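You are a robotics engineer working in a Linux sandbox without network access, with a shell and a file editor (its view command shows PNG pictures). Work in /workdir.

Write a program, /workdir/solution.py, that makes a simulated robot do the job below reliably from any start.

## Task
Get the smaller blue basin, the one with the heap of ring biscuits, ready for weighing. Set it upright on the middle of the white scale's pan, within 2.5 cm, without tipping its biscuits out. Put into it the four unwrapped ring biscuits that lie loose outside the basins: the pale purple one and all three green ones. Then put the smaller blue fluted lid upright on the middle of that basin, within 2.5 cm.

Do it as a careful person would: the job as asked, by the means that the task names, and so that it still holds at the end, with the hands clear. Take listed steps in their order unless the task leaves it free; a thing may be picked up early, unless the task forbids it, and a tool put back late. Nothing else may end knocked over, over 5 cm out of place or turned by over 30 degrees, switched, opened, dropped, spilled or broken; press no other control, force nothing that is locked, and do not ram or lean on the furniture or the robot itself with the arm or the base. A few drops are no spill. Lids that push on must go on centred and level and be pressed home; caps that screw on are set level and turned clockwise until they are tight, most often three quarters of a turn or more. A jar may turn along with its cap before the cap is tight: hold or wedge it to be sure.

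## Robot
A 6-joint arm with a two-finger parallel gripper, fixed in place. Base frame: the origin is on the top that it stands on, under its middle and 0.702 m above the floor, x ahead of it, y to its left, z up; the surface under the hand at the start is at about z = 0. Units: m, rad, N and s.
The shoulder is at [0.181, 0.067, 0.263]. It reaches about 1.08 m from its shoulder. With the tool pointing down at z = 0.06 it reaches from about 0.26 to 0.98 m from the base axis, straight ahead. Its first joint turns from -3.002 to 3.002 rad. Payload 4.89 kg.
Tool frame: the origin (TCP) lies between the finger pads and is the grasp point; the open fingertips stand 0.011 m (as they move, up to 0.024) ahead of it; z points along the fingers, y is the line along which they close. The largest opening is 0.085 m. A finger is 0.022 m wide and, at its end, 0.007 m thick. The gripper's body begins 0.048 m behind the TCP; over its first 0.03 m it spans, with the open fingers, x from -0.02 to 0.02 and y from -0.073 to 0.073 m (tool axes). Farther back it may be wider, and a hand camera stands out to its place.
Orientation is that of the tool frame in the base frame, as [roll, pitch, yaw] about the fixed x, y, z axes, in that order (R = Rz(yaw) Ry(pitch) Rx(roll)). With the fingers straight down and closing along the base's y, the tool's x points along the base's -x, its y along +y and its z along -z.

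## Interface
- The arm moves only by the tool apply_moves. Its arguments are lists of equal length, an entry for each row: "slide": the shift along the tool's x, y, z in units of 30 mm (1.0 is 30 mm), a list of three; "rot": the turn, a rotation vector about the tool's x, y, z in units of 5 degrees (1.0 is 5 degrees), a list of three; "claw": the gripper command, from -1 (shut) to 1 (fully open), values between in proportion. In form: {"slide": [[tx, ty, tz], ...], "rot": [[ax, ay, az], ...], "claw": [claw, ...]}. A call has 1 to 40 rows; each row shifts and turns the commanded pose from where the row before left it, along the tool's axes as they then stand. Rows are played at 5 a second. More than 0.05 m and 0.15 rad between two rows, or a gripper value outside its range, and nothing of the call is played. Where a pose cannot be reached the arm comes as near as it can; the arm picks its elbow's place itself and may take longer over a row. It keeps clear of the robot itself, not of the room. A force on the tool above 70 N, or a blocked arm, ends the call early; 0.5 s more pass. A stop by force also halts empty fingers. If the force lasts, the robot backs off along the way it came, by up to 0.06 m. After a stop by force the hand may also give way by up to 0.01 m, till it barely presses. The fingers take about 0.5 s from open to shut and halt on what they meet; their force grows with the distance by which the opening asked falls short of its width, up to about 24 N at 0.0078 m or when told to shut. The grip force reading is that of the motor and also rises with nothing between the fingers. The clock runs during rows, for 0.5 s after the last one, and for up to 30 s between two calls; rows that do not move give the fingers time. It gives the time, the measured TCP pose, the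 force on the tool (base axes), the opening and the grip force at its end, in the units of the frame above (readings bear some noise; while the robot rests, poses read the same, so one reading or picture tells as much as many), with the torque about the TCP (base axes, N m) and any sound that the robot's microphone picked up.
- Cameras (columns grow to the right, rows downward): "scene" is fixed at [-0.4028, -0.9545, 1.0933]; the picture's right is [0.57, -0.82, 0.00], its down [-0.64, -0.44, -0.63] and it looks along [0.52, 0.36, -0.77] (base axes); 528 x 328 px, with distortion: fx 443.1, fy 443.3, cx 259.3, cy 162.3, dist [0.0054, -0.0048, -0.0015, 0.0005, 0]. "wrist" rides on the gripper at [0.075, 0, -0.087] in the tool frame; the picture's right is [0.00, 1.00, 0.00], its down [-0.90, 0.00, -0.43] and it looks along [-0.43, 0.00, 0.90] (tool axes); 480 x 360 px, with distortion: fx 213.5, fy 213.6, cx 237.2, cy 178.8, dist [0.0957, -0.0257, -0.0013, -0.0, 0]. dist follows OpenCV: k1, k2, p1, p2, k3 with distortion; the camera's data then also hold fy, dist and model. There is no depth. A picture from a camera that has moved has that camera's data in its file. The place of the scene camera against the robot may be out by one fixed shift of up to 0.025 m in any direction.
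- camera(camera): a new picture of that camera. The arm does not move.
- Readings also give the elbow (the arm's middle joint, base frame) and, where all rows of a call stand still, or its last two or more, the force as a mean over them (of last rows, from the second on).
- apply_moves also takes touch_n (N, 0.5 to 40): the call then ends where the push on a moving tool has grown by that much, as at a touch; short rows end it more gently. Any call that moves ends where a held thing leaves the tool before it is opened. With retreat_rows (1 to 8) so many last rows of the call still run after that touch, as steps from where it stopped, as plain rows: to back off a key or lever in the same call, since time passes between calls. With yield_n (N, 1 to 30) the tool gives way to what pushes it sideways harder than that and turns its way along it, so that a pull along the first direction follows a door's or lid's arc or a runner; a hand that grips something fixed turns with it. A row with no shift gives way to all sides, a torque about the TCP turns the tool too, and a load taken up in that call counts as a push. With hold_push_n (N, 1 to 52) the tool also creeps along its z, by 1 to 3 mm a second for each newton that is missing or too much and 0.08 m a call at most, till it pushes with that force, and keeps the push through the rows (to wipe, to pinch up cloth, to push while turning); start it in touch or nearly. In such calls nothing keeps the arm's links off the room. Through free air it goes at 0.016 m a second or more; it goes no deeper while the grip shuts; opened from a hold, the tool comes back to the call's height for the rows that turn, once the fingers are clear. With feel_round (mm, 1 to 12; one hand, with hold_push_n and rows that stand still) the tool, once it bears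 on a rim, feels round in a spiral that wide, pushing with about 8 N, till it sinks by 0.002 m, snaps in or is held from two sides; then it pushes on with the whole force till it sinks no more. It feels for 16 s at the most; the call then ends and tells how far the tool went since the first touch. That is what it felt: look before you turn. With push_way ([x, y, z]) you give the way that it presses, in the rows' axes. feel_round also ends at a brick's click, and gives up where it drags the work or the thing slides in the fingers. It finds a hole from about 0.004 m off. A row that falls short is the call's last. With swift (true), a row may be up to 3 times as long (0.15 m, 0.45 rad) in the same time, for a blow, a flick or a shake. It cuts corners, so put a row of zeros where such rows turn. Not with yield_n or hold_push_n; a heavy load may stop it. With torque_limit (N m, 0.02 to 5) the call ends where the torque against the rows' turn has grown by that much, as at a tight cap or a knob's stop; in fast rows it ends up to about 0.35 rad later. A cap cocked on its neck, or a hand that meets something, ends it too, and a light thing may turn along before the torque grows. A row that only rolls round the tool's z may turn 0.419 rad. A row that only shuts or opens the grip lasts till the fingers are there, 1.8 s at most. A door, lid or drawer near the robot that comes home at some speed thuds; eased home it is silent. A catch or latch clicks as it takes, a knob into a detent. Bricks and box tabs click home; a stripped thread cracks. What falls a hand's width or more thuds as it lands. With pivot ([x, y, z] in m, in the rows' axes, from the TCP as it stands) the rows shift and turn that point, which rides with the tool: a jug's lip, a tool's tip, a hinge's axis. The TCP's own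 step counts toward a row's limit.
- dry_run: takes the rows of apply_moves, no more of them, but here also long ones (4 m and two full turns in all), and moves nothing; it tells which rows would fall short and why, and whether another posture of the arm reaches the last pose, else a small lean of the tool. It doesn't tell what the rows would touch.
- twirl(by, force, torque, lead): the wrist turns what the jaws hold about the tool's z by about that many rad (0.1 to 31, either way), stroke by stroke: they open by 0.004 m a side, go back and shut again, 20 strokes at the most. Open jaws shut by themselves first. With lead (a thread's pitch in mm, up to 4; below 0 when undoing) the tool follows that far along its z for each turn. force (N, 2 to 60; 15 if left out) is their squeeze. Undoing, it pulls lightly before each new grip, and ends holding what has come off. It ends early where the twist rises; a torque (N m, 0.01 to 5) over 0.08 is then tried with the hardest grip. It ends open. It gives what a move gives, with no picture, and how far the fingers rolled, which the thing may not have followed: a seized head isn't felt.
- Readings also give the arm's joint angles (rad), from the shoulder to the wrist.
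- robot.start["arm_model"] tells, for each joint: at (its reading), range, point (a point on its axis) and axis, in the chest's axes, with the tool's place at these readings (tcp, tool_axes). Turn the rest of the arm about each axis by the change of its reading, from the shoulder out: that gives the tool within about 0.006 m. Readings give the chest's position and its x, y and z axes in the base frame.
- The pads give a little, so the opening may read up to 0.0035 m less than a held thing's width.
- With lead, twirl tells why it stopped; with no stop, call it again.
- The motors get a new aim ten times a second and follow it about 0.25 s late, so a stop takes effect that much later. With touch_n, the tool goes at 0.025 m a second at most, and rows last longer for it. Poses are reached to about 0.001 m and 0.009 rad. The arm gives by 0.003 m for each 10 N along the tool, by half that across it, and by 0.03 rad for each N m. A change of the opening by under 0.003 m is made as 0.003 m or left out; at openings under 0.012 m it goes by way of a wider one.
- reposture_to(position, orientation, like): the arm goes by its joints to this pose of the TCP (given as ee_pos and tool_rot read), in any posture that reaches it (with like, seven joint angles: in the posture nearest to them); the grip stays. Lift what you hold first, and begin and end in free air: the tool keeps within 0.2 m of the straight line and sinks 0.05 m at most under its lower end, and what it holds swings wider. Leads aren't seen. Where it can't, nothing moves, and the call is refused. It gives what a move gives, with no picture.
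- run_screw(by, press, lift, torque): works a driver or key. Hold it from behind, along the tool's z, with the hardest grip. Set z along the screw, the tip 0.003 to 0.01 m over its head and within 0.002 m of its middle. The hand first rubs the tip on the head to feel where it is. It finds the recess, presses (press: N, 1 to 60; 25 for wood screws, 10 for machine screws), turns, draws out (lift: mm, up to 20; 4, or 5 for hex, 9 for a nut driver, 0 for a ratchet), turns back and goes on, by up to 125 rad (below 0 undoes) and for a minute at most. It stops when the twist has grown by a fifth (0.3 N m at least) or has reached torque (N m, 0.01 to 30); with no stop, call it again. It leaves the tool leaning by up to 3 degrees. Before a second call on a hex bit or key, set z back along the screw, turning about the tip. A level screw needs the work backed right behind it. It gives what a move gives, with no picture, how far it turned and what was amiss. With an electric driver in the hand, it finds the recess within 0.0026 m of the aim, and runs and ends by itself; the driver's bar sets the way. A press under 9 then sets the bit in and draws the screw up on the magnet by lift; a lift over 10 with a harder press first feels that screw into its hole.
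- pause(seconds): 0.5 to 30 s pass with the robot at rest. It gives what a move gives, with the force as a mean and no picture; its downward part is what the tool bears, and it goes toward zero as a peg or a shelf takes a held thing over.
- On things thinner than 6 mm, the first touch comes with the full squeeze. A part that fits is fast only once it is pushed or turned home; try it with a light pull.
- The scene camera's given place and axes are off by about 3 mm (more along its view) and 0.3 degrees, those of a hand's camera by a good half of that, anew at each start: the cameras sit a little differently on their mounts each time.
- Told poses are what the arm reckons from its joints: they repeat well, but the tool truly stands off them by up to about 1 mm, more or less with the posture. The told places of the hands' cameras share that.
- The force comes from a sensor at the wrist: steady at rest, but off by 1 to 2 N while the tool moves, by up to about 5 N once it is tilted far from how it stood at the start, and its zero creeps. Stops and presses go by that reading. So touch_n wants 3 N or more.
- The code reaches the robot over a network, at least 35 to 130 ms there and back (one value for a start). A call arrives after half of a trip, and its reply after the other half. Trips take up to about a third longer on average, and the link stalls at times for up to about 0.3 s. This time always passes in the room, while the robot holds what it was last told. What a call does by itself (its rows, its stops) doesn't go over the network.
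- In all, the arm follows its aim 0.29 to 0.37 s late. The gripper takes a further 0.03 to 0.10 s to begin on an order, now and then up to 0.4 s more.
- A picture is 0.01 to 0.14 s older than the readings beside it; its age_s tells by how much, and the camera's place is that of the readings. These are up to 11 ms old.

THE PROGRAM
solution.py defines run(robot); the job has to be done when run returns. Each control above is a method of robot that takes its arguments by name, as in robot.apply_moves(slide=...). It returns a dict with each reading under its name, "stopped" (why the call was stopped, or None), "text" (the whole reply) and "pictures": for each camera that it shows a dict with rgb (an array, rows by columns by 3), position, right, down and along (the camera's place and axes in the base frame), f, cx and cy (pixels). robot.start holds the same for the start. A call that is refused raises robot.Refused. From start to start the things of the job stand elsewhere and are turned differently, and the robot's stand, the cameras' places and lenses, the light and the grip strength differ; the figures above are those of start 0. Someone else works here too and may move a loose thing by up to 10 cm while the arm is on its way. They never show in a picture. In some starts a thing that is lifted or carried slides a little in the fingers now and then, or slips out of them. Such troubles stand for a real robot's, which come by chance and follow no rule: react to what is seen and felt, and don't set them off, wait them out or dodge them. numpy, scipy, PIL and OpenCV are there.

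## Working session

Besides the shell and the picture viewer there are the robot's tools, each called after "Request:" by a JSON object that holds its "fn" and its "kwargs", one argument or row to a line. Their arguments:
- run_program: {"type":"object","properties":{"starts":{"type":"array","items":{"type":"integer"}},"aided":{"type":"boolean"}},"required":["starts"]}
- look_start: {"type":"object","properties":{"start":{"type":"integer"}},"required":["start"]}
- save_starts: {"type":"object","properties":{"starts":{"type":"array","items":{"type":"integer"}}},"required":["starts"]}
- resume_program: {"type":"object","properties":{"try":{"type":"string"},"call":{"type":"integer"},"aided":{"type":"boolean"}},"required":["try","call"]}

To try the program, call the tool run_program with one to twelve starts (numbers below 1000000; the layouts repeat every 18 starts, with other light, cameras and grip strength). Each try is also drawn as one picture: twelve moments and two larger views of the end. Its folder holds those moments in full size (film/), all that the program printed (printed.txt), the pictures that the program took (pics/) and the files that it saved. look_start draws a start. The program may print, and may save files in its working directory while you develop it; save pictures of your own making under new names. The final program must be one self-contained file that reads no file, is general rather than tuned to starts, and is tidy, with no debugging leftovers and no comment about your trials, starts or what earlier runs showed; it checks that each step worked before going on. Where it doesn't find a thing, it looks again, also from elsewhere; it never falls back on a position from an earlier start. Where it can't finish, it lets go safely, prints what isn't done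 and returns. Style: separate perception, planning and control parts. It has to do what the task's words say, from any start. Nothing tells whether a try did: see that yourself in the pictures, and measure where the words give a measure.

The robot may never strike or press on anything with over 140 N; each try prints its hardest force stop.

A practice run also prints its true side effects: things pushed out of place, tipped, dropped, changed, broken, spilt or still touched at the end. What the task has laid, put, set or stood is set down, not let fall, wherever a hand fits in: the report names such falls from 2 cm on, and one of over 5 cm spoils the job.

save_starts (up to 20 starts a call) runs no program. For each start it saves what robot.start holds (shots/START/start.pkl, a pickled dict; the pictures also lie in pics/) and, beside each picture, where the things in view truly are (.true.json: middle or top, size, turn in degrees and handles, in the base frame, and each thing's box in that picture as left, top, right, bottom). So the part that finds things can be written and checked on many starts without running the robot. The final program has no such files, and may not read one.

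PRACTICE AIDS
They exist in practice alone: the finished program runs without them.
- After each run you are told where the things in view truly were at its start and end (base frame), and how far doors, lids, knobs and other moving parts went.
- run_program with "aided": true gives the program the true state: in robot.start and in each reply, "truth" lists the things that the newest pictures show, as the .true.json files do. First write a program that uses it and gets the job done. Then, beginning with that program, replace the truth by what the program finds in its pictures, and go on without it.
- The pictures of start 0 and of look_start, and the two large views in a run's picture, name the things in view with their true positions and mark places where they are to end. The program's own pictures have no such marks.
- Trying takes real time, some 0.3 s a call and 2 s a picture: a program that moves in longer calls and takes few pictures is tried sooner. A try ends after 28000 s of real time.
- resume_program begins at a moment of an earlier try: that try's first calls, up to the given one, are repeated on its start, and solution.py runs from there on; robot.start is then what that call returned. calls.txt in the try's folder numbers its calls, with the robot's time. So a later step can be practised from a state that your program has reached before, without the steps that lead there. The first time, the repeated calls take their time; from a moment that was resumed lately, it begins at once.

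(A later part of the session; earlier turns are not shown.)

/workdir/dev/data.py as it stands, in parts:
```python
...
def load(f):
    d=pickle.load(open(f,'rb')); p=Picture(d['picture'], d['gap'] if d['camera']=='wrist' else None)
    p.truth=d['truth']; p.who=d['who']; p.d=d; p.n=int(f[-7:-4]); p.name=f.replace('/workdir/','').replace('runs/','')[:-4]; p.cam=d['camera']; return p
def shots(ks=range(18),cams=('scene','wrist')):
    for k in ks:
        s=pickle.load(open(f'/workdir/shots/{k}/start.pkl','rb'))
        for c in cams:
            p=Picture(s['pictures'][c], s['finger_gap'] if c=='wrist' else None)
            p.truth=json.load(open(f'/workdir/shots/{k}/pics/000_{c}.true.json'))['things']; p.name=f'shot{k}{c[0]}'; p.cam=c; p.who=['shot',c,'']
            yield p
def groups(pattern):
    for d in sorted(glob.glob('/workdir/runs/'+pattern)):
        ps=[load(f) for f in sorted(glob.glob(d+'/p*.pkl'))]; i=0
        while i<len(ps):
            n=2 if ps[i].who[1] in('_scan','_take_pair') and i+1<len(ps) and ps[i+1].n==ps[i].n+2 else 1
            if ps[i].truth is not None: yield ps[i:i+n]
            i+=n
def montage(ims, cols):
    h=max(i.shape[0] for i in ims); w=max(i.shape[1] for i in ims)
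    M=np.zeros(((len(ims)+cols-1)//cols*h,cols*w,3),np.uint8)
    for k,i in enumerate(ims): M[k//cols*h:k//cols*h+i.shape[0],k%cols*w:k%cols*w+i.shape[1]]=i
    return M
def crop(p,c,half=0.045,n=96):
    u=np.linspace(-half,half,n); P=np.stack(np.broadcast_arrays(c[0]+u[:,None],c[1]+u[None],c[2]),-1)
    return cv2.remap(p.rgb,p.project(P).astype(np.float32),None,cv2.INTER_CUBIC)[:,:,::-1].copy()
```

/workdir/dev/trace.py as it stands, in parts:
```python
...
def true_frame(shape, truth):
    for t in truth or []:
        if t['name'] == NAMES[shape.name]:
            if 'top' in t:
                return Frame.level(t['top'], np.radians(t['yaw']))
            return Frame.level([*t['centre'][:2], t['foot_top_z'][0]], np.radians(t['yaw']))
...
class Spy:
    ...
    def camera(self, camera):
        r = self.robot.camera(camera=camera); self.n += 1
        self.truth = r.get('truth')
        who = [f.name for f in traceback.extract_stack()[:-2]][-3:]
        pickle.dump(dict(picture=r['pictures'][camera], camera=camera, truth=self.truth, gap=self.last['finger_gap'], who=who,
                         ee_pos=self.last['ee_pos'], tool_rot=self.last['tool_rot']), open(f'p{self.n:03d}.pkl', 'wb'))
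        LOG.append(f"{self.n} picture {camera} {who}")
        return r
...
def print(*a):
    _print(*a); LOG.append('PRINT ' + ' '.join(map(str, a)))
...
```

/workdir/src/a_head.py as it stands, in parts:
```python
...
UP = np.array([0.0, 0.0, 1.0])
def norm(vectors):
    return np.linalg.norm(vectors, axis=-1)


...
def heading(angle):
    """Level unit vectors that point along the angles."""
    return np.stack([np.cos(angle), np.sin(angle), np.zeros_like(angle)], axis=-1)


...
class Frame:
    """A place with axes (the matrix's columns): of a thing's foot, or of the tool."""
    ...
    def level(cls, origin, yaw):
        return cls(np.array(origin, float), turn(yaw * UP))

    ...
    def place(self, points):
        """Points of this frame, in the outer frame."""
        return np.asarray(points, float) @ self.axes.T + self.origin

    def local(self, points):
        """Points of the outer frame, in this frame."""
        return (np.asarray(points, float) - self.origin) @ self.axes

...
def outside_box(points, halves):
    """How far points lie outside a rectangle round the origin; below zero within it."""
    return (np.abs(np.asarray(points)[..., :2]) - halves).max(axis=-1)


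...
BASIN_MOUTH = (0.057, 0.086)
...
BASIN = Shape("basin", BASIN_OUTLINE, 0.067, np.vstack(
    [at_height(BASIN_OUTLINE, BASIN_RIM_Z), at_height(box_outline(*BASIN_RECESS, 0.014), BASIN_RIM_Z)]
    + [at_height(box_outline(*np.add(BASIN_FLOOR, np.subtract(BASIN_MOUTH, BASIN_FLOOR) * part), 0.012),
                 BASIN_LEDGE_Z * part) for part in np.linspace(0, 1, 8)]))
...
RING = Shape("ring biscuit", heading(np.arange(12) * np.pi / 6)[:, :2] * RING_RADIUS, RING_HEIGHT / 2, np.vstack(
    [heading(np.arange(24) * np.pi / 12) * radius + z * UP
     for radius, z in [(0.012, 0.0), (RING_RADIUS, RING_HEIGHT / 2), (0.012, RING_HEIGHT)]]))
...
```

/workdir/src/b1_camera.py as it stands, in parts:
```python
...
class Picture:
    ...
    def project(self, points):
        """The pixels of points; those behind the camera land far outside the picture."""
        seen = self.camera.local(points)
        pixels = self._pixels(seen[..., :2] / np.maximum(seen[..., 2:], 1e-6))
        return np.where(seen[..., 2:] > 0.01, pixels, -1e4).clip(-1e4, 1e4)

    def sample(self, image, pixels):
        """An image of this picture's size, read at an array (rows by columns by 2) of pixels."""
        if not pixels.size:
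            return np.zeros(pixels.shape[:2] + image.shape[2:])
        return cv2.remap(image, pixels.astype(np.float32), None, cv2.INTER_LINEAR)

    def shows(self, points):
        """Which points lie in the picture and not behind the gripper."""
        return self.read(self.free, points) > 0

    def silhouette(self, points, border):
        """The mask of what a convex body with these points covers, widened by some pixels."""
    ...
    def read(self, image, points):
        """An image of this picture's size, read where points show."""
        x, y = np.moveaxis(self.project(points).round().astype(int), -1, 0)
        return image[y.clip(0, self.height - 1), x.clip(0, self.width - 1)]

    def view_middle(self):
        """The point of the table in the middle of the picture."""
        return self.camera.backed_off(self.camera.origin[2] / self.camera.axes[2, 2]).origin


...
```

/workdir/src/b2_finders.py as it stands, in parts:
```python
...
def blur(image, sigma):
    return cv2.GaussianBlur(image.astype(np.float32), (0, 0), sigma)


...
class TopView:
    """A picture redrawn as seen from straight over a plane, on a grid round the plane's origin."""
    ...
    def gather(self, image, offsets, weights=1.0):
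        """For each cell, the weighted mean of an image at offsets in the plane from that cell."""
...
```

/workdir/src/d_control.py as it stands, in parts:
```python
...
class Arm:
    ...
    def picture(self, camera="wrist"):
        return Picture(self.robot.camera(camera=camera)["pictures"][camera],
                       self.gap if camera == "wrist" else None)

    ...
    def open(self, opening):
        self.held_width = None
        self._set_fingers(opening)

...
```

View /tmp/m.png

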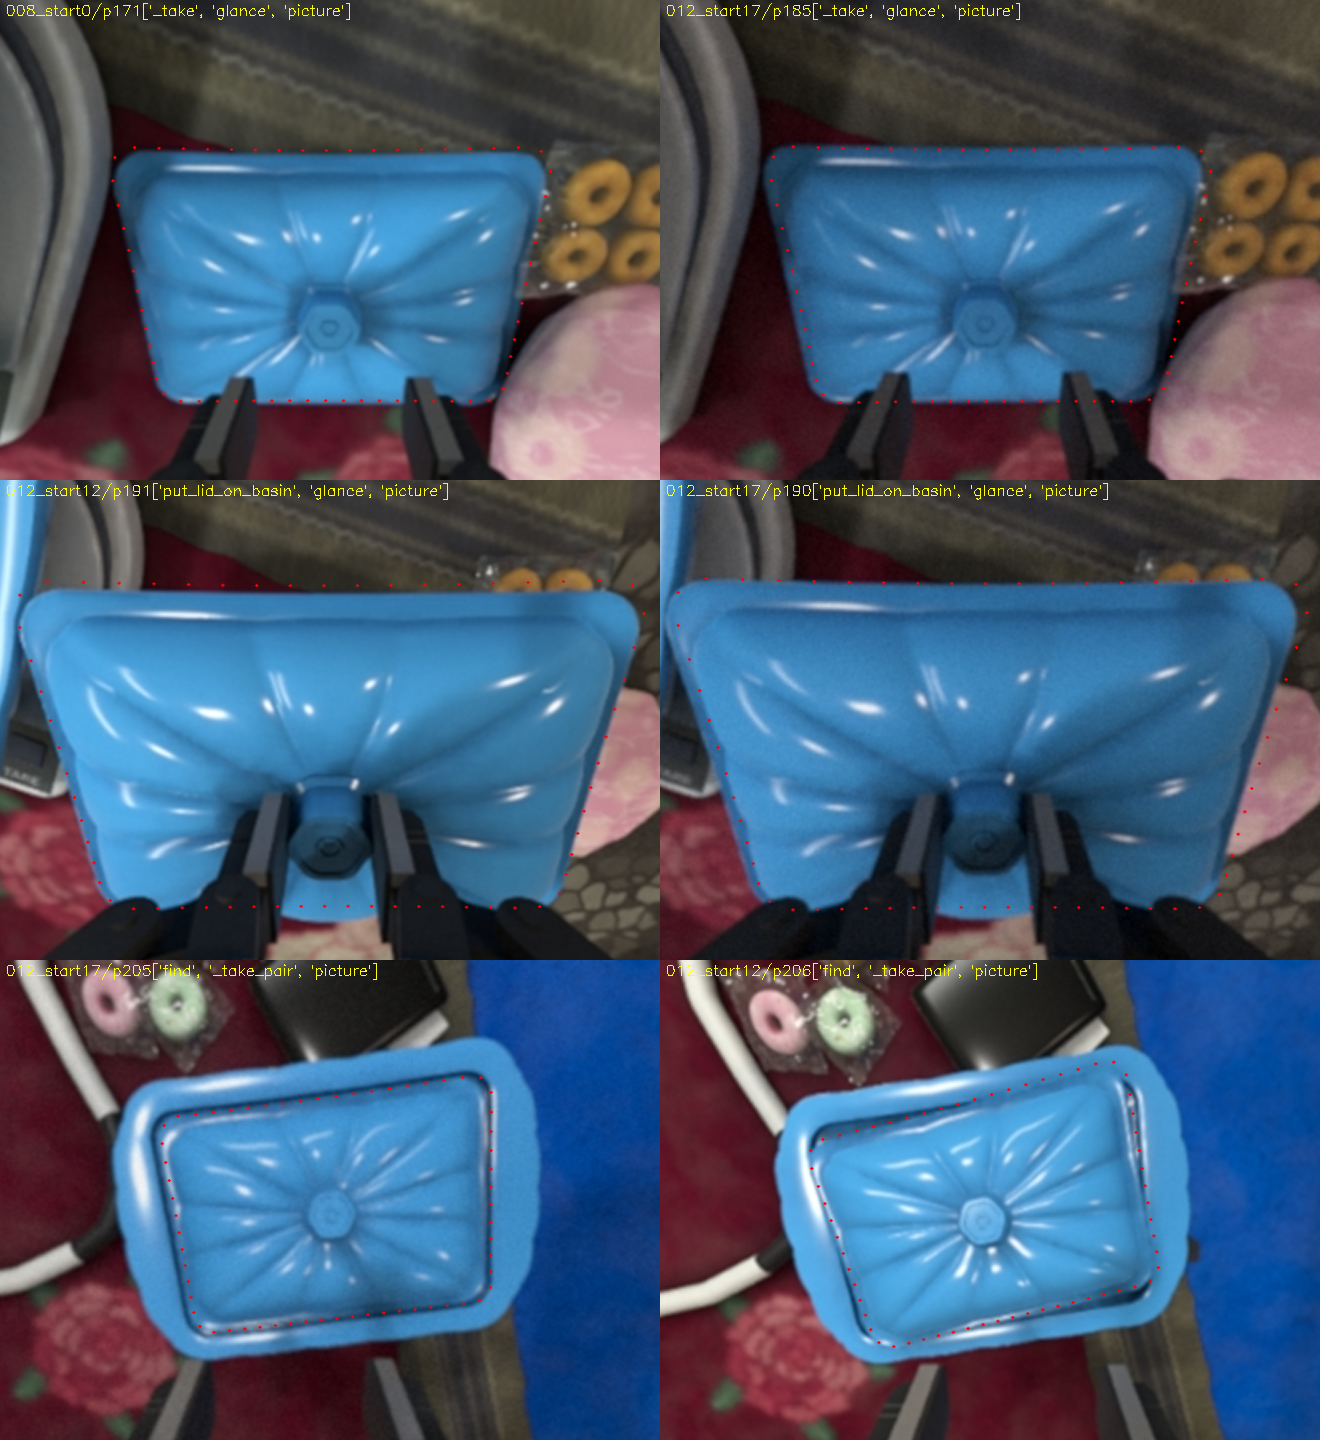

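```bash
cd /workdir && cut -c1-150 /tmp/glance.txt; cat > /tmp/ringdev.py <<'E'
import sys,time; sys.path.insert(0,'/workdir/dev')
from data import *
def paleness(rgb): return np.log(rgb.min(axis=-1)+20.0)
def candidates(picture,height):
    view=TopView(picture,Frame.level(picture.view_middle()+height*UP,0.0),min(0.8,2.2*picture.camera.origin[2]),0.002)
    pale=paleness(view.rgb)
    spokes=heading(np.arange(24)*np.pi/12).reshape(8,3,3)
    steps=np.sort([view.gather(pale,np.vstack([s*0.010,s*0.013]))-view.gather(pale,s*0.024) for s in spokes],axis=0)
    score=steps[2]*(view.gather(view.seen,spokes.reshape(-1,3)*0.02)>0.9)
    peaks=(score==ndimage.maximum_filter(score,11))&(score>0.3)
    return view.points[peaks],score[peaks]
ANG=np.arange(32)*np.pi/16; RAD=np.arange(0,0.0451,0.0005)
def polar(picture,c,img):
    P=c+heading(ANG)[:,None]*RAD[:,None]
    return picture.sample(img,picture.project(P)),picture.shows(P)
def centre(picture,c,img):
    A=np.column_stack([np.cos(ANG),np.sin(ANG),np.ones(32),np.cos(2*ANG),np.sin(2*ANG)])
    for _ in range(3):
        rgb,seen=polar(picture,c,img)
        fall=-ndimage.gaussian_filter1d(rgb.min(-1),2,axis=1,order=1)*np.exp(-0.5*((RAD-0.0185)/0.007)**2)*seen
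        r=RAD[fall.argmax(1)]
        f=least_squares(lambda x:np.r_[A@x-r,x[3:]*2],[0,0,0.018,0,0],loss='soft_l1',f_scale=0.0007,x_scale=0.001)
        c=c+[*f.x[:2],0]
    return c,f.x[2],np.median(np.abs(f.fun[:32]))
def detect(g):
    imgs=[blur(p.rgb,0.3) for p in g]; out=[]
    cs,sc=candidates(g[0],0.0105)
    for c,s in zip(cs,sc):
        fits=[centre(p,c,i) for p,i in zip(g,imgs) if p.shows(c)]
        if not fits: continue
        m=fits[0][0]
        if len(fits)==2:
            ds=[(f[0]-p.camera.origin)/(f[0]-p.camera.origin)[2] for f,p in zip(fits,g)]
            dd=(ds[0]-ds[1])[:2]; dz=-(fits[0][0]-fits[1][0])[:2]@dd/(dd@dd)
            m=(fits[0][0]+fits[1][0])/2+dz*(ds[0]+ds[1])/2
        rgb,seen=polar(g[0],fits[0][0],imgs[0]); pale=paleness(rgb)
        body=np.median(rgb[:,(RAD>0.008)&(RAD<0.014)].reshape(-1,3),0)
        out.append(dict(c=m,c0=fits[0][0],score=s,r=fits[0][1],res=fits[0][2],body=body,rgb=rgb,seen=seen,pair=len(fits)==2))
    return out
if __name__=='__main__':
    D=[];miss=[]
    G=[[p] for p in shots()]+[g for g in groups('0[01][28]_*') if len(g)==2 or g[0].who[1]=='glance_at_ring']
    for g in G:
        p=g[0]; mode='scene' if p.cam=='scene' else 'glance' if p.who[1]=='glance_at_ring' else 'high' if p.camera.origin[2]>0.42 else 'close'
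        b=true_frame(BASIN,p.truth)
        T=[t for t in p.truth if t['name']=='ring biscuit' and t['centre'][2]<0.016 and not (b and outside_box(b.local(t['centre']),BASIN_MOUTH)<0)]
        t0=time.process_time(); ds=detect(g); dt=time.process_time()-t0; hit=set()
        for d in ds:
            d.update(mode=mode,name=p.name,dt=dt,label='other',crop=crop(p,d['c0'],n=80),dist=norm(d['c']-p.camera.origin),all=[e['c0'] for e in ds],cam=p.camera.origin,mean=p.rgb.reshape(-1,3).mean(0))
            if b and p.read(p.silhouette(b.place(BASIN.shell),0),d['c0']): d['label']='basin'
            for k,t in enumerate(T):
                if norm((d['c']-t['centre'])[:2])<(0.042 if mode=='scene' else 0.015):
                    d['label']='purple' if t['size'][0]<0.0355 else 'green'; d['err']=d['c']-t['centre']; hit.add(k)
            D.append(d)
        for k,t in enumerate(T):
            if k not in hit and p.shows(t['centre']+RING.shell*1.3).all(): miss.append((p.name,mode,crop(p,np.array(t['centre']),n=80)))
    pickle.dump((D,miss),open('/tmp/rings.pkl','wb'))
    import collections; print(collections.Counter((d['mode'],d['label']) for d in D)); print([m[:2] for m in miss]); print(max(d['dt'] for d in D))
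    for mode in('scene','high','close','glance'):
        e=1000*np.array([d['err'] for d in D if d['mode']==mode and 'err' in d]); print(mode,e.mean(0).round(1),e.std(0).round(1),np.abs(e).max(0).round(1))
E
time python3 /tmp/ringdev.py
```

```text
008_start0/p171        _take        lid       0.3s match 0.93 (true 0.91 vis 0.87) err [-0.6 -3.3 -4. ] yaw -0.2 tilt 0.4
008_start17/p223       _take        lid       0.3s match 0.89 (true 0.88 vis 0.85) err [3.  2.4 8.4] yaw -0.3 tilt 0.7
008_start17/p236       _take        lid       0.3s match 0.80 (true 0.83 vis 0.86) err [10.6 -5.5  6.1] yaw -0.2 tilt 2.8
008_start17/p249       _take        lid       0.3s match 0.78 (true 0.76 vis 0.86) err [10.1 -5.1  6.2] yaw 0.2 tilt 2.5
008_start17/p262       _take        lid       0.3s match 0.89 (true 0.89 vis 0.85) err [2.9 0.7 9.1] yaw -0.3 tilt 1.5
008_start17/p275       _take        lid       0.3s match 0.89 (true 0.89 vis 0.87) err [2.9 2.4 7.7] yaw -0.5 tilt 0.5
012_start17/p083       lay_ring_in_ basin     0.3s match 0.91 (true 0.95 vis 0.51) err [ 0.2  5.8 -1.4] yaw 0.3 tilt 2.0
012_start17/p185       _take        lid       0.3s match 0.90 (true 0.90 vis 0.85) err [-4.6 -3.8 -3.9] yaw 0.0 tilt 0.9
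012_start17/p194       put_lid_on_b lid       0.5s match 0.77 (true 0.78 vis 0.67) err [-2.5 -1.3  4.4] yaw -1.4 tilt 1.6
('basin', '_take') 18 mean [0.15 2.41 0.67 0.51 0.35 0.96 0.37] sd [0.94 1.18 1.   0.79 0.19 0.01 0.04] min match 0.92
('basin', '_lay_ring_in_basin') 12 mean [ 1.06  0.44  0.88 -0.08  0.43  0.92  0.34] sd [1.42 2.22 0.93 0.3  0.17 0.04 0.03] min match 0.83
('lid', '_take') 12 mean [ 1.46 -1.36  2.32 -0.2   0.9   0.89  0.26] sd [4.71 2.76 4.65 0.23 0.87 0.05 0.01] min match 0.78
('scale', 'set_basin_on_pan') 3 mean [ 0.61 -1.16 -2.62 -0.35  0.11  0.89  0.4 ] sd [1.24 1.31 0.87 0.32 0.05 0.04 0.03] min match 0.84
('basin', 'lay_ring_in_basin') 13 mean [ 0.65  1.62  0.27 -0.14  0.71  0.89  0.34] sd [1.53 2.09 1.06 0.76 0.61 0.07 0.03] min match 0.73
('lid', 'put_lid_on_basin') 6 mean [-0.21 -0.07  1.07 -0.36  0.56  0.83  0.31] sd [1.63 1.98 1.74 1.04 0.54 0.05 0.07] min match 0.77
('basin', 'put_lid_on_basin') 3 mean [ 1.01 -0.92  1.16 -0.22  0.4   0.92  0.31] sd [0.68 2.11 0.78 0.19 0.21 0.06 0.01] min match 0.83
Counter({('scene', 'other'): 911, ('high', 'other'): 877, ('close', 'basin'): 828, ('close', 'other'): 808, ('high', 'basin'): 328, ('scene', 'basin'): 166, ('high', 'green'): 103, ('close', 'green'): 87, ('scene', 'green'): 61, ('high', 'purple'): 40, ('glance', 'other'): 37, ('glance', 'green'): 22, ('close', 'purple'): 19, ('scene', 'purple'): 18, ('glance', 'purple'): 7})
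[('008_start12/p011', 'high'), ('008_start17/p011', 'high'), ('008_start17/p053', 'close'), ('012_start1/p006', 'high'), ('012_start1/p026', 'close'), ('012_start1/p200', 'close'), ('012_start1/p222', 'close'), ('012_start12/p011', 'high'), ('012_start7/p031', 'close')]
1.7994962850000036
scene [-1.9 -5.6  1.2] [ 9.9 11.6  2.8] [38.2 41.8  3.5]
high [-1.4 -1.3  1.2] [2.9 1.9 3. ] [14.1  6.6  8.5]
close [ 0.1 -0.8 -0.6] [2.8 2.8 6.8] [13.1 10.8 30.8]
glance [-0.7 -0.5  1.5] [2.7 3.1 2.6] [ 9.  12.   3.5]
real	3m13.110s
user	3m9.318s
sys	0m5.443s
```

```bash
cd /workdir && cat > /tmp/a.py <<'E'
import sys; sys.path.insert(0,'/workdir/dev')
from data import *
D,miss=pickle.load(open('/tmp/rings.pkl','rb'))
rng=np.random.default_rng(1); rows=[]
for m in('close','high','scene'):
    for lab,n in((('green',),18),(('purple',),18),(('other',),36)):
        a=[d for d in D if d['mode']==m and d['label'] in lab and (lab[0]!='other' or d['score']>0.5 and (m!='close' or d['dist']<0.36))]
        rows+=[a[i]['crop'] for i in rng.choice(len(a),n,replace=len(a)<n)]
rows+=[m[2] for m in miss]
rows+=[d['crop'] for d in D if 'err' in d and d['mode']!='scene' and norm(d['err'])>0.011][:9]
cv2.imwrite('/tmp/m.png',montage(rows,18))
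print([(d['name'],np.round(d['err']*1000).tolist()) for d in D if 'err' in d and d['mode']!='scene' and norm(d['err'])>0.011])
E
python3 /tmp/a.py
```

```text
[('008_start17/p021', [-12.0, -3.0, -3.0]), ('008_start17/p053', [6.0, -3.0, -18.0]), ('008_start17/p144', [13.0, -1.0, 9.0]), ('012_start1/p048', [-4.0, 7.0, 20.0]), ('012_start1/p070', [7.0, -9.0, -31.0]), ('012_start1/p092', [5.0, -6.0, -22.0]), ('012_start1/p114', [6.0, -7.0, -25.0]), ('012_start1/p136', [6.0, -6.0, -20.0]), ('012_start1/p158', [7.0, -8.0, -24.0]), ('012_start1/p222', [11.0, -3.0, -17.0]), ('012_start12/p120', [5.0, 11.0, -16.0]), ('012_start17/p006', [-14.0, -4.0, 8.0]), ('012_start17/p021', [-11.0, -3.0, -3.0]), ('012_start17/p101', [-9.0, -12.0, -3.0])]
```

View /tmp/m.png

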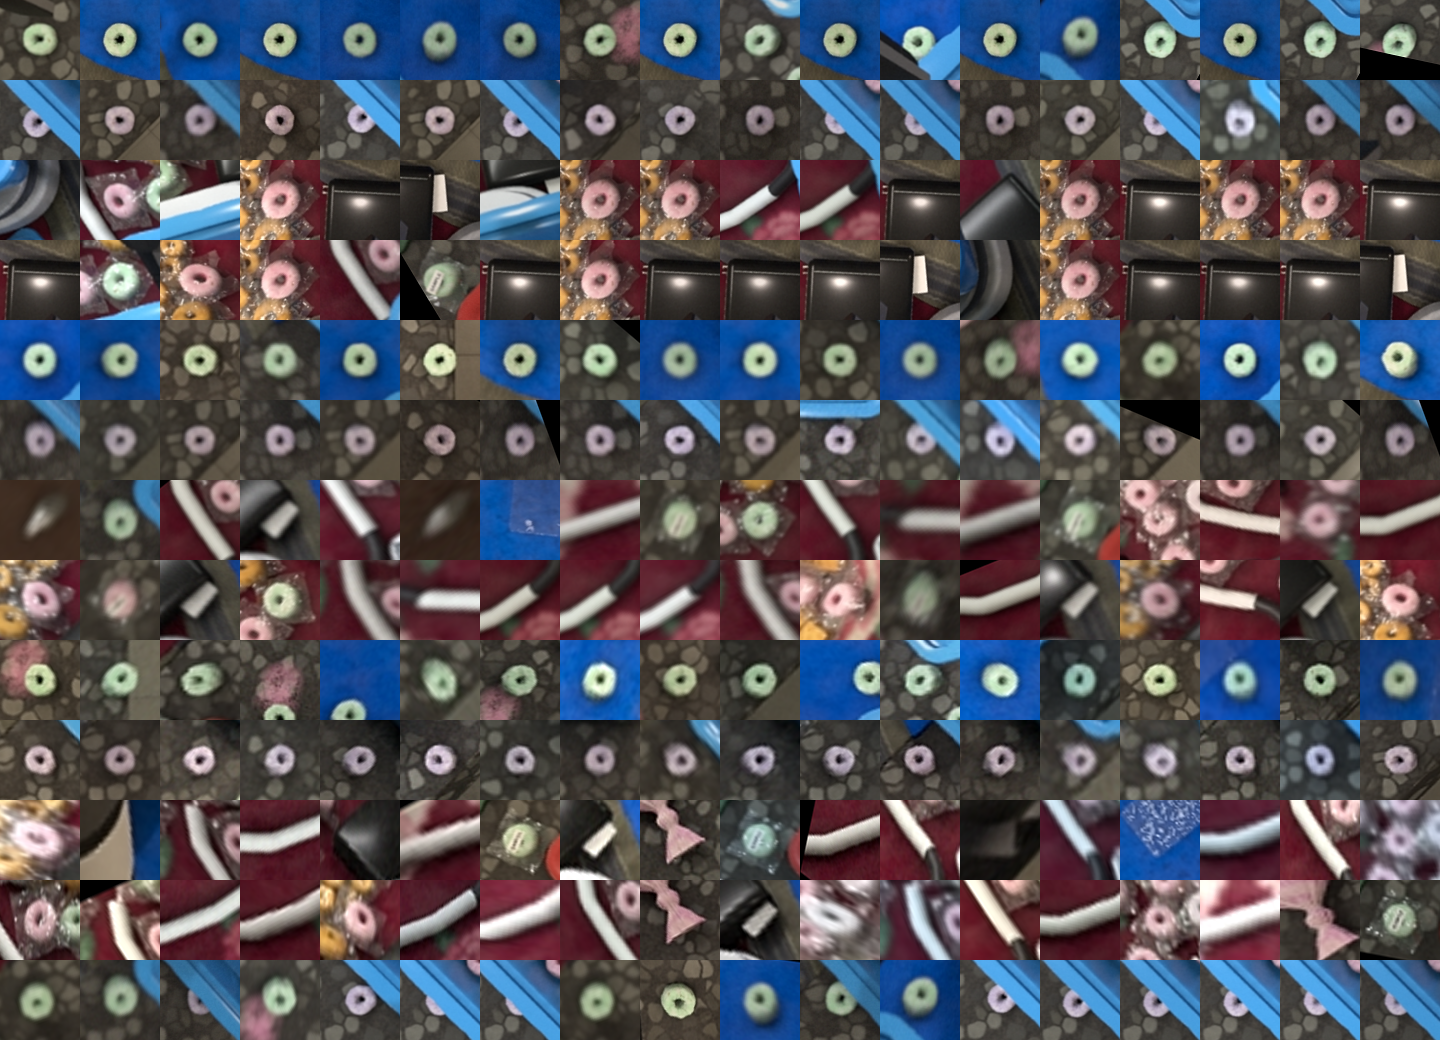

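```bash
cd /workdir && cat > /tmp/feat.py <<'E'
import sys; sys.path.insert(0,'/workdir/dev'); sys.path.insert(0,'/tmp')
from data import *
from ringdev import RAD,paleness
D,miss=pickle.load(open('/tmp/rings.pkl','rb'))
D=[d for d in D if d['label']!='basin' and not('err' in d and norm(d['err'][:2])>0.03)]
def band(a,b): return (RAD>=a)&(RAD<=b)
for d in D:
    rgb=d['rgb']; pale=paleness(rgb); lum=np.log(rgb.mean(-1)+20)
    body=pale[:,band(.008,.013)].mean(1)
    d['hole']=np.median(body)-pale[:,band(0,.005)].min()
    d['even']=np.percentile(body,90)-np.percentile(body,10)
    d['step']=np.percentile(body-pale[:,band(.022,.026)].mean(1),30)
    out=(pale[:,band(.022,.036)].max(1)-np.median(body))
    d['clutter']=np.percentile(out,75)
    d['near']=np.percentile(pale[:,band(.022,.027)].max(1)-np.median(body),60)
    b=np.log(d['body']+1); d['gr']=b[1]-b[0]; d['bg']=b[2]-b[1]; d['green']=b[1]-(b[0]+b[2])/2; d['lev']=np.exp(np.median(body))-20
    d['rmm']=d['r']*1000; d['resmm']=d['res']*1000
if __name__=='__main__':
  for m in('close','glance','high','scene'):
    for lab in('green','purple','other'):
        a=[d for d in D if d['mode']==m and d['label']==lab and (m!='close' or d['dist']<0.34)]
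        print(m,lab,len(a),' '.join(f"{k}[{','.join(f'{v:.2f}' for v in np.percentile([d[k] for d in a],[0,5,50,95,100] if lab!='other' else [5,50,95]))}]" for k in('score','hole','even','clutter','near','gr','bg','green','rmm','resmm')))
E
python3 /tmp/feat.py
```

```text
close green 72 score[0.37,0.75,1.06,1.79,1.92] hole[1.31,1.48,2.12,2.26,2.34] even[0.04,0.05,0.08,0.19,0.27] clutter[-1.65,-1.54,-0.76,-0.57,-0.47] near[-1.83,-1.67,-0.97,-0.74,-0.72] gr[0.06,0.07,0.11,0.15,0.16] bg[-0.27,-0.24,-0.21,-0.16,-0.15] green[0.13,0.15,0.16,0.18,0.18] rmm[16.17,17.85,18.92,19.05,19.71] resmm[0.15,0.17,0.22,0.40,0.85]
close purple 16 score[0.37,0.43,0.85,0.92,0.93] hole[0.04,0.05,1.92,2.09,2.19] even[0.05,0.07,0.22,0.72,0.72] clutter[-0.75,-0.75,-0.62,-0.01,-0.01] near[-0.91,-0.90,-0.77,-0.05,-0.04] gr[-0.15,-0.13,-0.08,0.73,0.73] bg[0.01,0.02,0.08,0.32,0.32] green[-0.10,-0.09,-0.07,0.21,0.21] rmm[14.32,15.90,16.70,18.15,18.44] resmm[0.19,0.24,0.36,1.15,1.30]
close other 278 score[0.31,0.38,0.61] hole[-0.28,0.11,0.94] even[0.12,0.43,1.50] clutter[-0.44,-0.01,0.36] near[-0.68,-0.24,0.06] gr[-0.28,-0.06,1.10] bg[-0.43,-0.01,0.67] green[-0.14,-0.01,0.22] rmm[12.02,16.50,21.11] resmm[0.38,0.92,1.72]
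glance green 22 score[0.71,0.83,0.94,1.82,1.84] hole[0.92,0.98,2.08,2.30,2.33] even[0.09,0.09,0.20,0.50,0.53] clutter[-1.58,-1.40,-0.68,-0.43,-0.37] near[-1.78,-1.54,-0.85,-0.65,-0.65] gr[0.06,0.07,0.12,0.14,0.15] bg[-0.27,-0.25,-0.20,-0.17,-0.15] green[0.14,0.14,0.16,0.18,0.18] rmm[17.61,17.75,18.65,20.02,20.03] resmm[0.15,0.17,0.31,0.47,0.98]
glance purple 7 score[0.78,0.79,0.90,0.95,0.97] hole[1.70,1.72,2.00,2.19,2.24] even[0.11,0.11,0.14,0.23,0.25] clutter[-0.76,-0.76,-0.74,-0.62,-0.62] near[-0.93,-0.92,-0.84,-0.75,-0.74] gr[-0.16,-0.14,-0.11,-0.08,-0.08] bg[0.01,0.01,0.04,0.08,0.09] green[-0.09,-0.09,-0.08,-0.06,-0.06] rmm[16.56,16.63,16.87,16.98,17.01] resmm[0.20,0.21,0.28,0.49,0.52]
glance other 37 score[0.31,0.35,0.85] hole[-0.08,0.07,0.43] even[0.07,0.30,0.71] clutter[-0.45,-0.07,0.21] near[-0.86,-0.27,0.01] gr[-0.38,-0.07,1.01] bg[-0.18,0.02,0.66] green[-0.21,-0.00,0.18] rmm[15.15,17.78,20.78] resmm[0.86,1.39,1.96]
high green 103 score[0.45,0.69,0.97,1.78,1.95] hole[0.28,0.67,1.08,2.24,2.40] even[0.04,0.05,0.10,0.18,0.30] clutter[-1.77,-1.48,-0.70,-0.47,-0.36] near[-1.92,-1.59,-0.88,-0.65,-0.46] gr[0.03,0.06,0.11,0.15,0.17] bg[-0.25,-0.22,-0.19,-0.14,-0.11] green[0.09,0.13,0.15,0.17,0.18] rmm[15.97,17.86,18.65,19.36,19.84] resmm[0.08,0.15,0.28,0.50,1.06]
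high purple 40 score[0.34,0.52,0.91,1.00,1.02] hole[0.57,0.65,1.27,1.86,2.25] even[0.03,0.05,0.09,0.16,0.73] clutter[-0.85,-0.82,-0.71,-0.52,-0.51] near[-0.98,-0.96,-0.88,-0.74,-0.61] gr[-0.15,-0.13,-0.09,-0.03,0.11] bg[0.01,0.02,0.06,0.12,0.23] green[-0.09,-0.09,-0.08,-0.06,-0.05] rmm[15.11,16.02,16.92,17.39,17.61] resmm[0.15,0.19,0.36,0.76,0.82]
high other 877 score[0.31,0.40,0.77] hole[-0.15,0.03,0.76] even[0.09,0.31,0.94] clutter[-0.55,-0.13,0.15] near[-1.03,-0.37,-0.10] gr[-0.26,-0.06,1.17] bg[-0.27,-0.04,0.70] green[-0.13,-0.00,0.25] rmm[14.34,17.19,20.09] resmm[0.33,0.77,1.64]
scene green 57 score[0.32,0.52,0.95,1.73,1.81] hole[-0.08,0.42,1.46,2.19,2.33] even[0.06,0.07,0.11,0.21,0.73] clutter[-1.36,-1.28,-0.69,-0.29,0.21] near[-1.53,-1.46,-0.86,-0.55,-0.02] gr[-0.34,0.07,0.12,0.22,1.19] bg[-0.26,-0.23,-0.16,-0.06,0.74] green[-0.19,0.10,0.14,0.16,0.22] rmm[16.08,17.18,18.12,19.14,21.76] resmm[0.23,0.25,0.35,0.77,3.70]
scene purple 18 score[0.83,0.85,0.97,1.10,1.13] hole[0.48,0.60,1.60,2.07,2.13] even[0.07,0.07,0.11,0.18,0.20] clutter[-0.91,-0.88,-0.75,-0.56,-0.55] near[-1.03,-1.03,-0.93,-0.78,-0.76] gr[-0.13,-0.12,-0.08,-0.04,0.03] bg[0.02,0.03,0.06,0.11,0.16] green[-0.09,-0.08,-0.07,-0.06,-0.05] rmm[15.93,16.09,16.43,17.37,17.43] resmm[0.19,0.26,0.38,0.77,0.95]
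scene other 911 score[0.30,0.38,0.76] hole[-0.15,0.11,0.91] even[0.10,0.37,1.06] clutter[-0.45,-0.09,0.36] near[-0.98,-0.32,-0.02] gr[-0.25,-0.04,1.15] bg[-0.28,-0.03,0.66] green[-0.12,0.00,0.23] rmm[13.90,16.96,19.81] resmm[0.47,0.95,1.93]
```

```bash
cd /workdir && cat > /tmp/a.py <<'E'
exec(open('/tmp/feat.py').read().split("if __name__")[0])
a=[d for d in D if d['hole']>0.35 and d['even']<0.45 and d['score']>0.35 and 15<d['rmm']<21 and abs(d['gr'])<0.35]
W=460;im=np.full((2*W,3*W,3),255,np.uint8)
col={'green':(0,160,0),'purple':(200,0,200),'other':(0,0,0)}
for j,m in enumerate((('close','glance'),('high',),('scene',))):
    for i,(kx,rx,ky,ry) in enumerate((('clutter',(-1.2,.4),'near',(-1.2,.2)),('gr',(-.35,.35),'bg',(-.35,.35)))):
        for d in a:
            if d['mode'] in m:
                x=(np.clip(d[kx],*rx)-rx[0])/(rx[1]-rx[0]); y=(np.clip(d[ky],*ry)-ry[0])/(ry[1]-ry[0])
                cv2.circle(im,(int(j*W+10+x*(W-20)),int(i*W+W-10-y*(W-20))),3,col[d['label']],1)
        cv2.rectangle(im,(j*W+10,i*W+10),(j*W+W-10,i*W+W-10),(150,150,150)); cv2.putText(im,f'{m} x {kx}{rx} y {ky}{ry}',(j*W+15,i*W+25),0,.4,(0,0,255))
o=sorted([d for d in a if d['label']=='other'],key=lambda d:d['clutter']+d['near'])[:34]
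for d in o: cv2.putText(d['crop'],f"{d['mode'][0]}{d['clutter']:.2f} h{d['hole']:.1f}",(0,10),0,.33,(0,255,255))
S=montage([d['crop'] for d in o],17)
cv2.imwrite('/tmp/m.png',np.vstack([im[:,:1360],S]))
E
python3 /tmp/a.py
```

```text
(no output)
```

View /tmp/m.png

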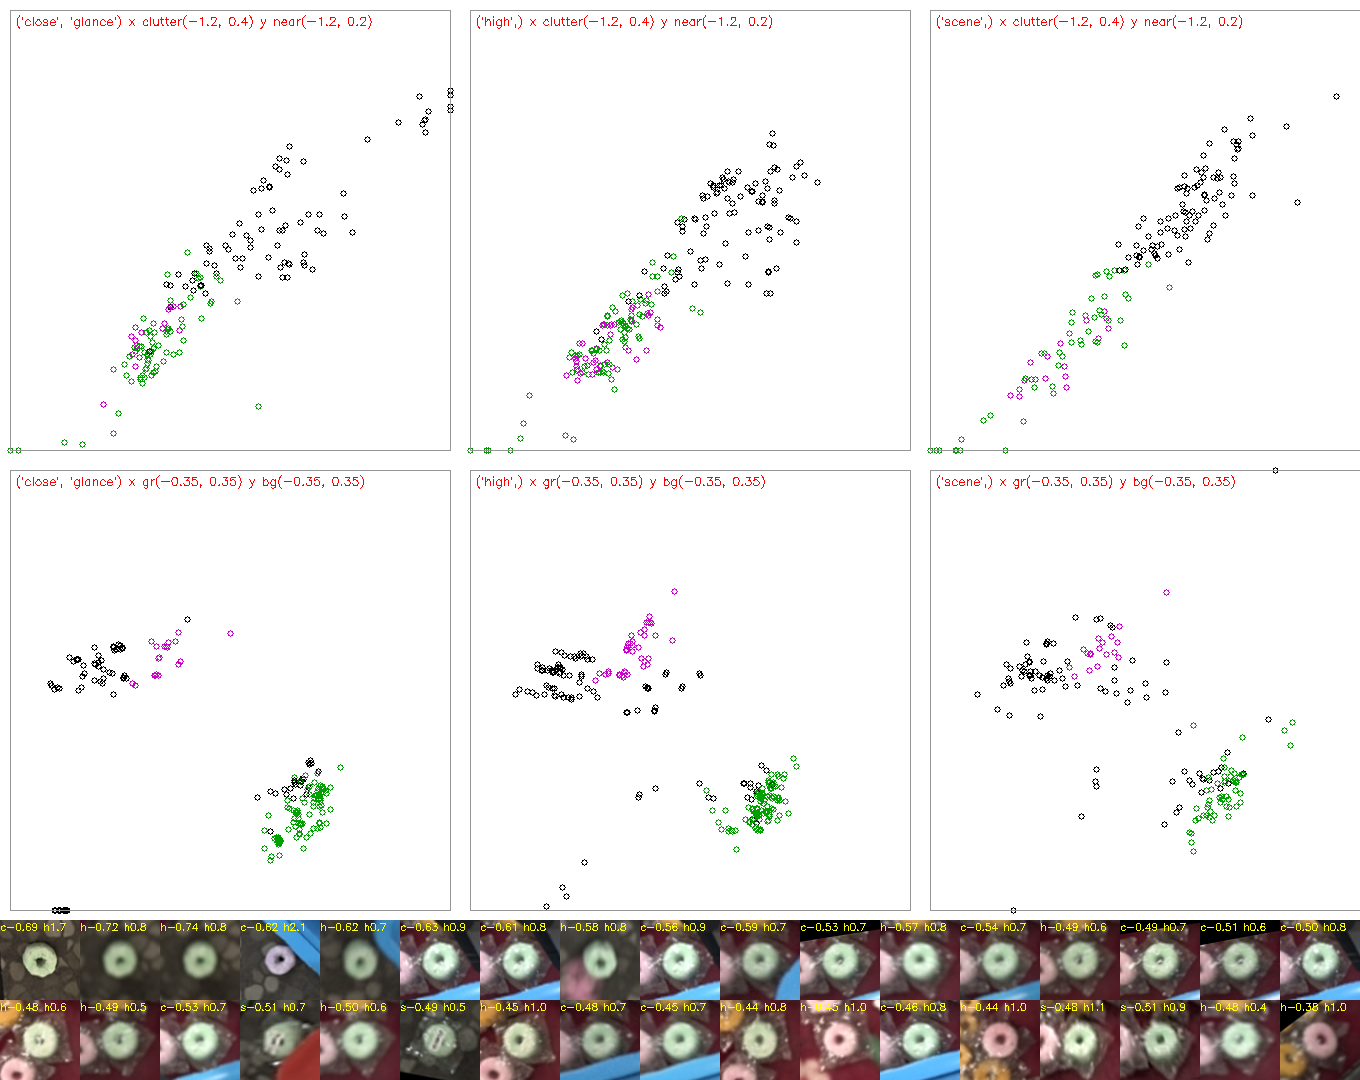

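```bash
cd /workdir && cat > /tmp/a.py <<'E'
exec(open('/tmp/feat.py').read().split("if __name__")[0])
import collections
by=collections.defaultdict(list)
for d in D: by[d['name']].append(d)
ok=lambda d: d['hole']>0.25 and d['even']<0.5 and 14.5<d['rmm']<21.5
for d in D:
    pale=paleness(d['rgb'])
    d['haze']=np.median(pale[:,band(.023,.027)].mean(1)-pale[:,band(.033,.042)].min(1))
    d['haze2']=np.median(pale[:,band(.023,.027)].mean(1))-np.percentile(pale[:,band(.03,.045)],15)
    d['crowd']=sum(ok(e) and 0<norm(e['c0']-d['c0'])<0.11 for e in by[d['name']])
    d['px']=(443 if d['mode']=='scene' else 213)/d['dist']/1000
a=[d for d in D if ok(d) and d['score']>0.35 and abs(d['gr'])<0.3 and d['bg']>-0.33 and d['mode']!='glance']
W=450;im=np.full((2*W,3*W,3),255,np.uint8)
col={'green':(0,160,0),'purple':(200,0,200),'other':(0,0,0)}
for j,m in enumerate((('close','glance'),('high',),('scene',))):
    for i,(kx,rx,ky,ry) in enumerate((('near',(-1.2,.2),'haze2',(-.2,1.)),('near',(-1.2,.2),'hole',(0,2.4)))):
        for d in a:
            if d['mode'] in m:
                x=(np.clip(d[kx],*rx)-rx[0])/(rx[1]-rx[0]); y=(np.clip(d[ky],*ry)-ry[0])/(ry[1]-ry[0])
                cv2.circle(im,(int(j*W+10+x*(W-20)),int(i*W+W-10-y*(W-20))),3,col[d['label']] if d['label']!='other' or d['green']<0.07 else (0,0,255),1 if d['crowd']==0 else -1)
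        cv2.rectangle(im,(j*W+10,i*W+10),(j*W+W-10,i*W+W-10),(150,150,150)); cv2.putText(im,f'{m} x {kx}{rx} y {ky}{ry}',(j*W+15,i*W+25),0,.4,(0,0,255))
cv2.imwrite('/tmp/m.png',im)
for lab in col: print(lab,collections.Counter(d['crowd'] for d in a if d['label']==lab))
from scipy.spatial.distance import pdist
r=[]
for p in shots(cams=('scene',)):
    b=true_frame(BASIN,p.truth); T=[t['centre'] for t in p.truth if t['name']=='ring biscuit' and outside_box(b.local(t['centre']),BASIN_MOUTH)>0]
    r.append((len(T),round(pdist(T).min(),3)))
print(r)
E
python3 /tmp/a.py
```

```text
green Counter({np.int64(0): 178, np.int64(1): 65, np.int64(2): 1})
purple Counter({np.int64(0): 39, np.int64(1): 29})
other Counter({np.int64(1): 102, np.int64(2): 69, np.int64(0): 68, np.int64(3): 32, np.int64(4): 30, np.int64(5): 6, np.int64(6): 4, np.int64(7): 1})
[(4, np.float64(0.145)), (4, np.float64(0.084)), (4, np.float64(0.073)), (4, np.float64(0.097)), (4, np.float64(0.189)), (4, np.float64(0.081)), (4, np.float64(0.142)), (4, np.float64(0.097)), (4, np.float64(0.107)), (4, np.float64(0.069)), (4, np.float64(0.153)), (4, np.float64(0.083)), (4, np.float64(0.111)), (4, np.float64(0.136)), (4, np.float64(0.16)), (4, np.float64(0.197)), (4, np.float64(0.198)), (4, np.float64(0.086))]
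```

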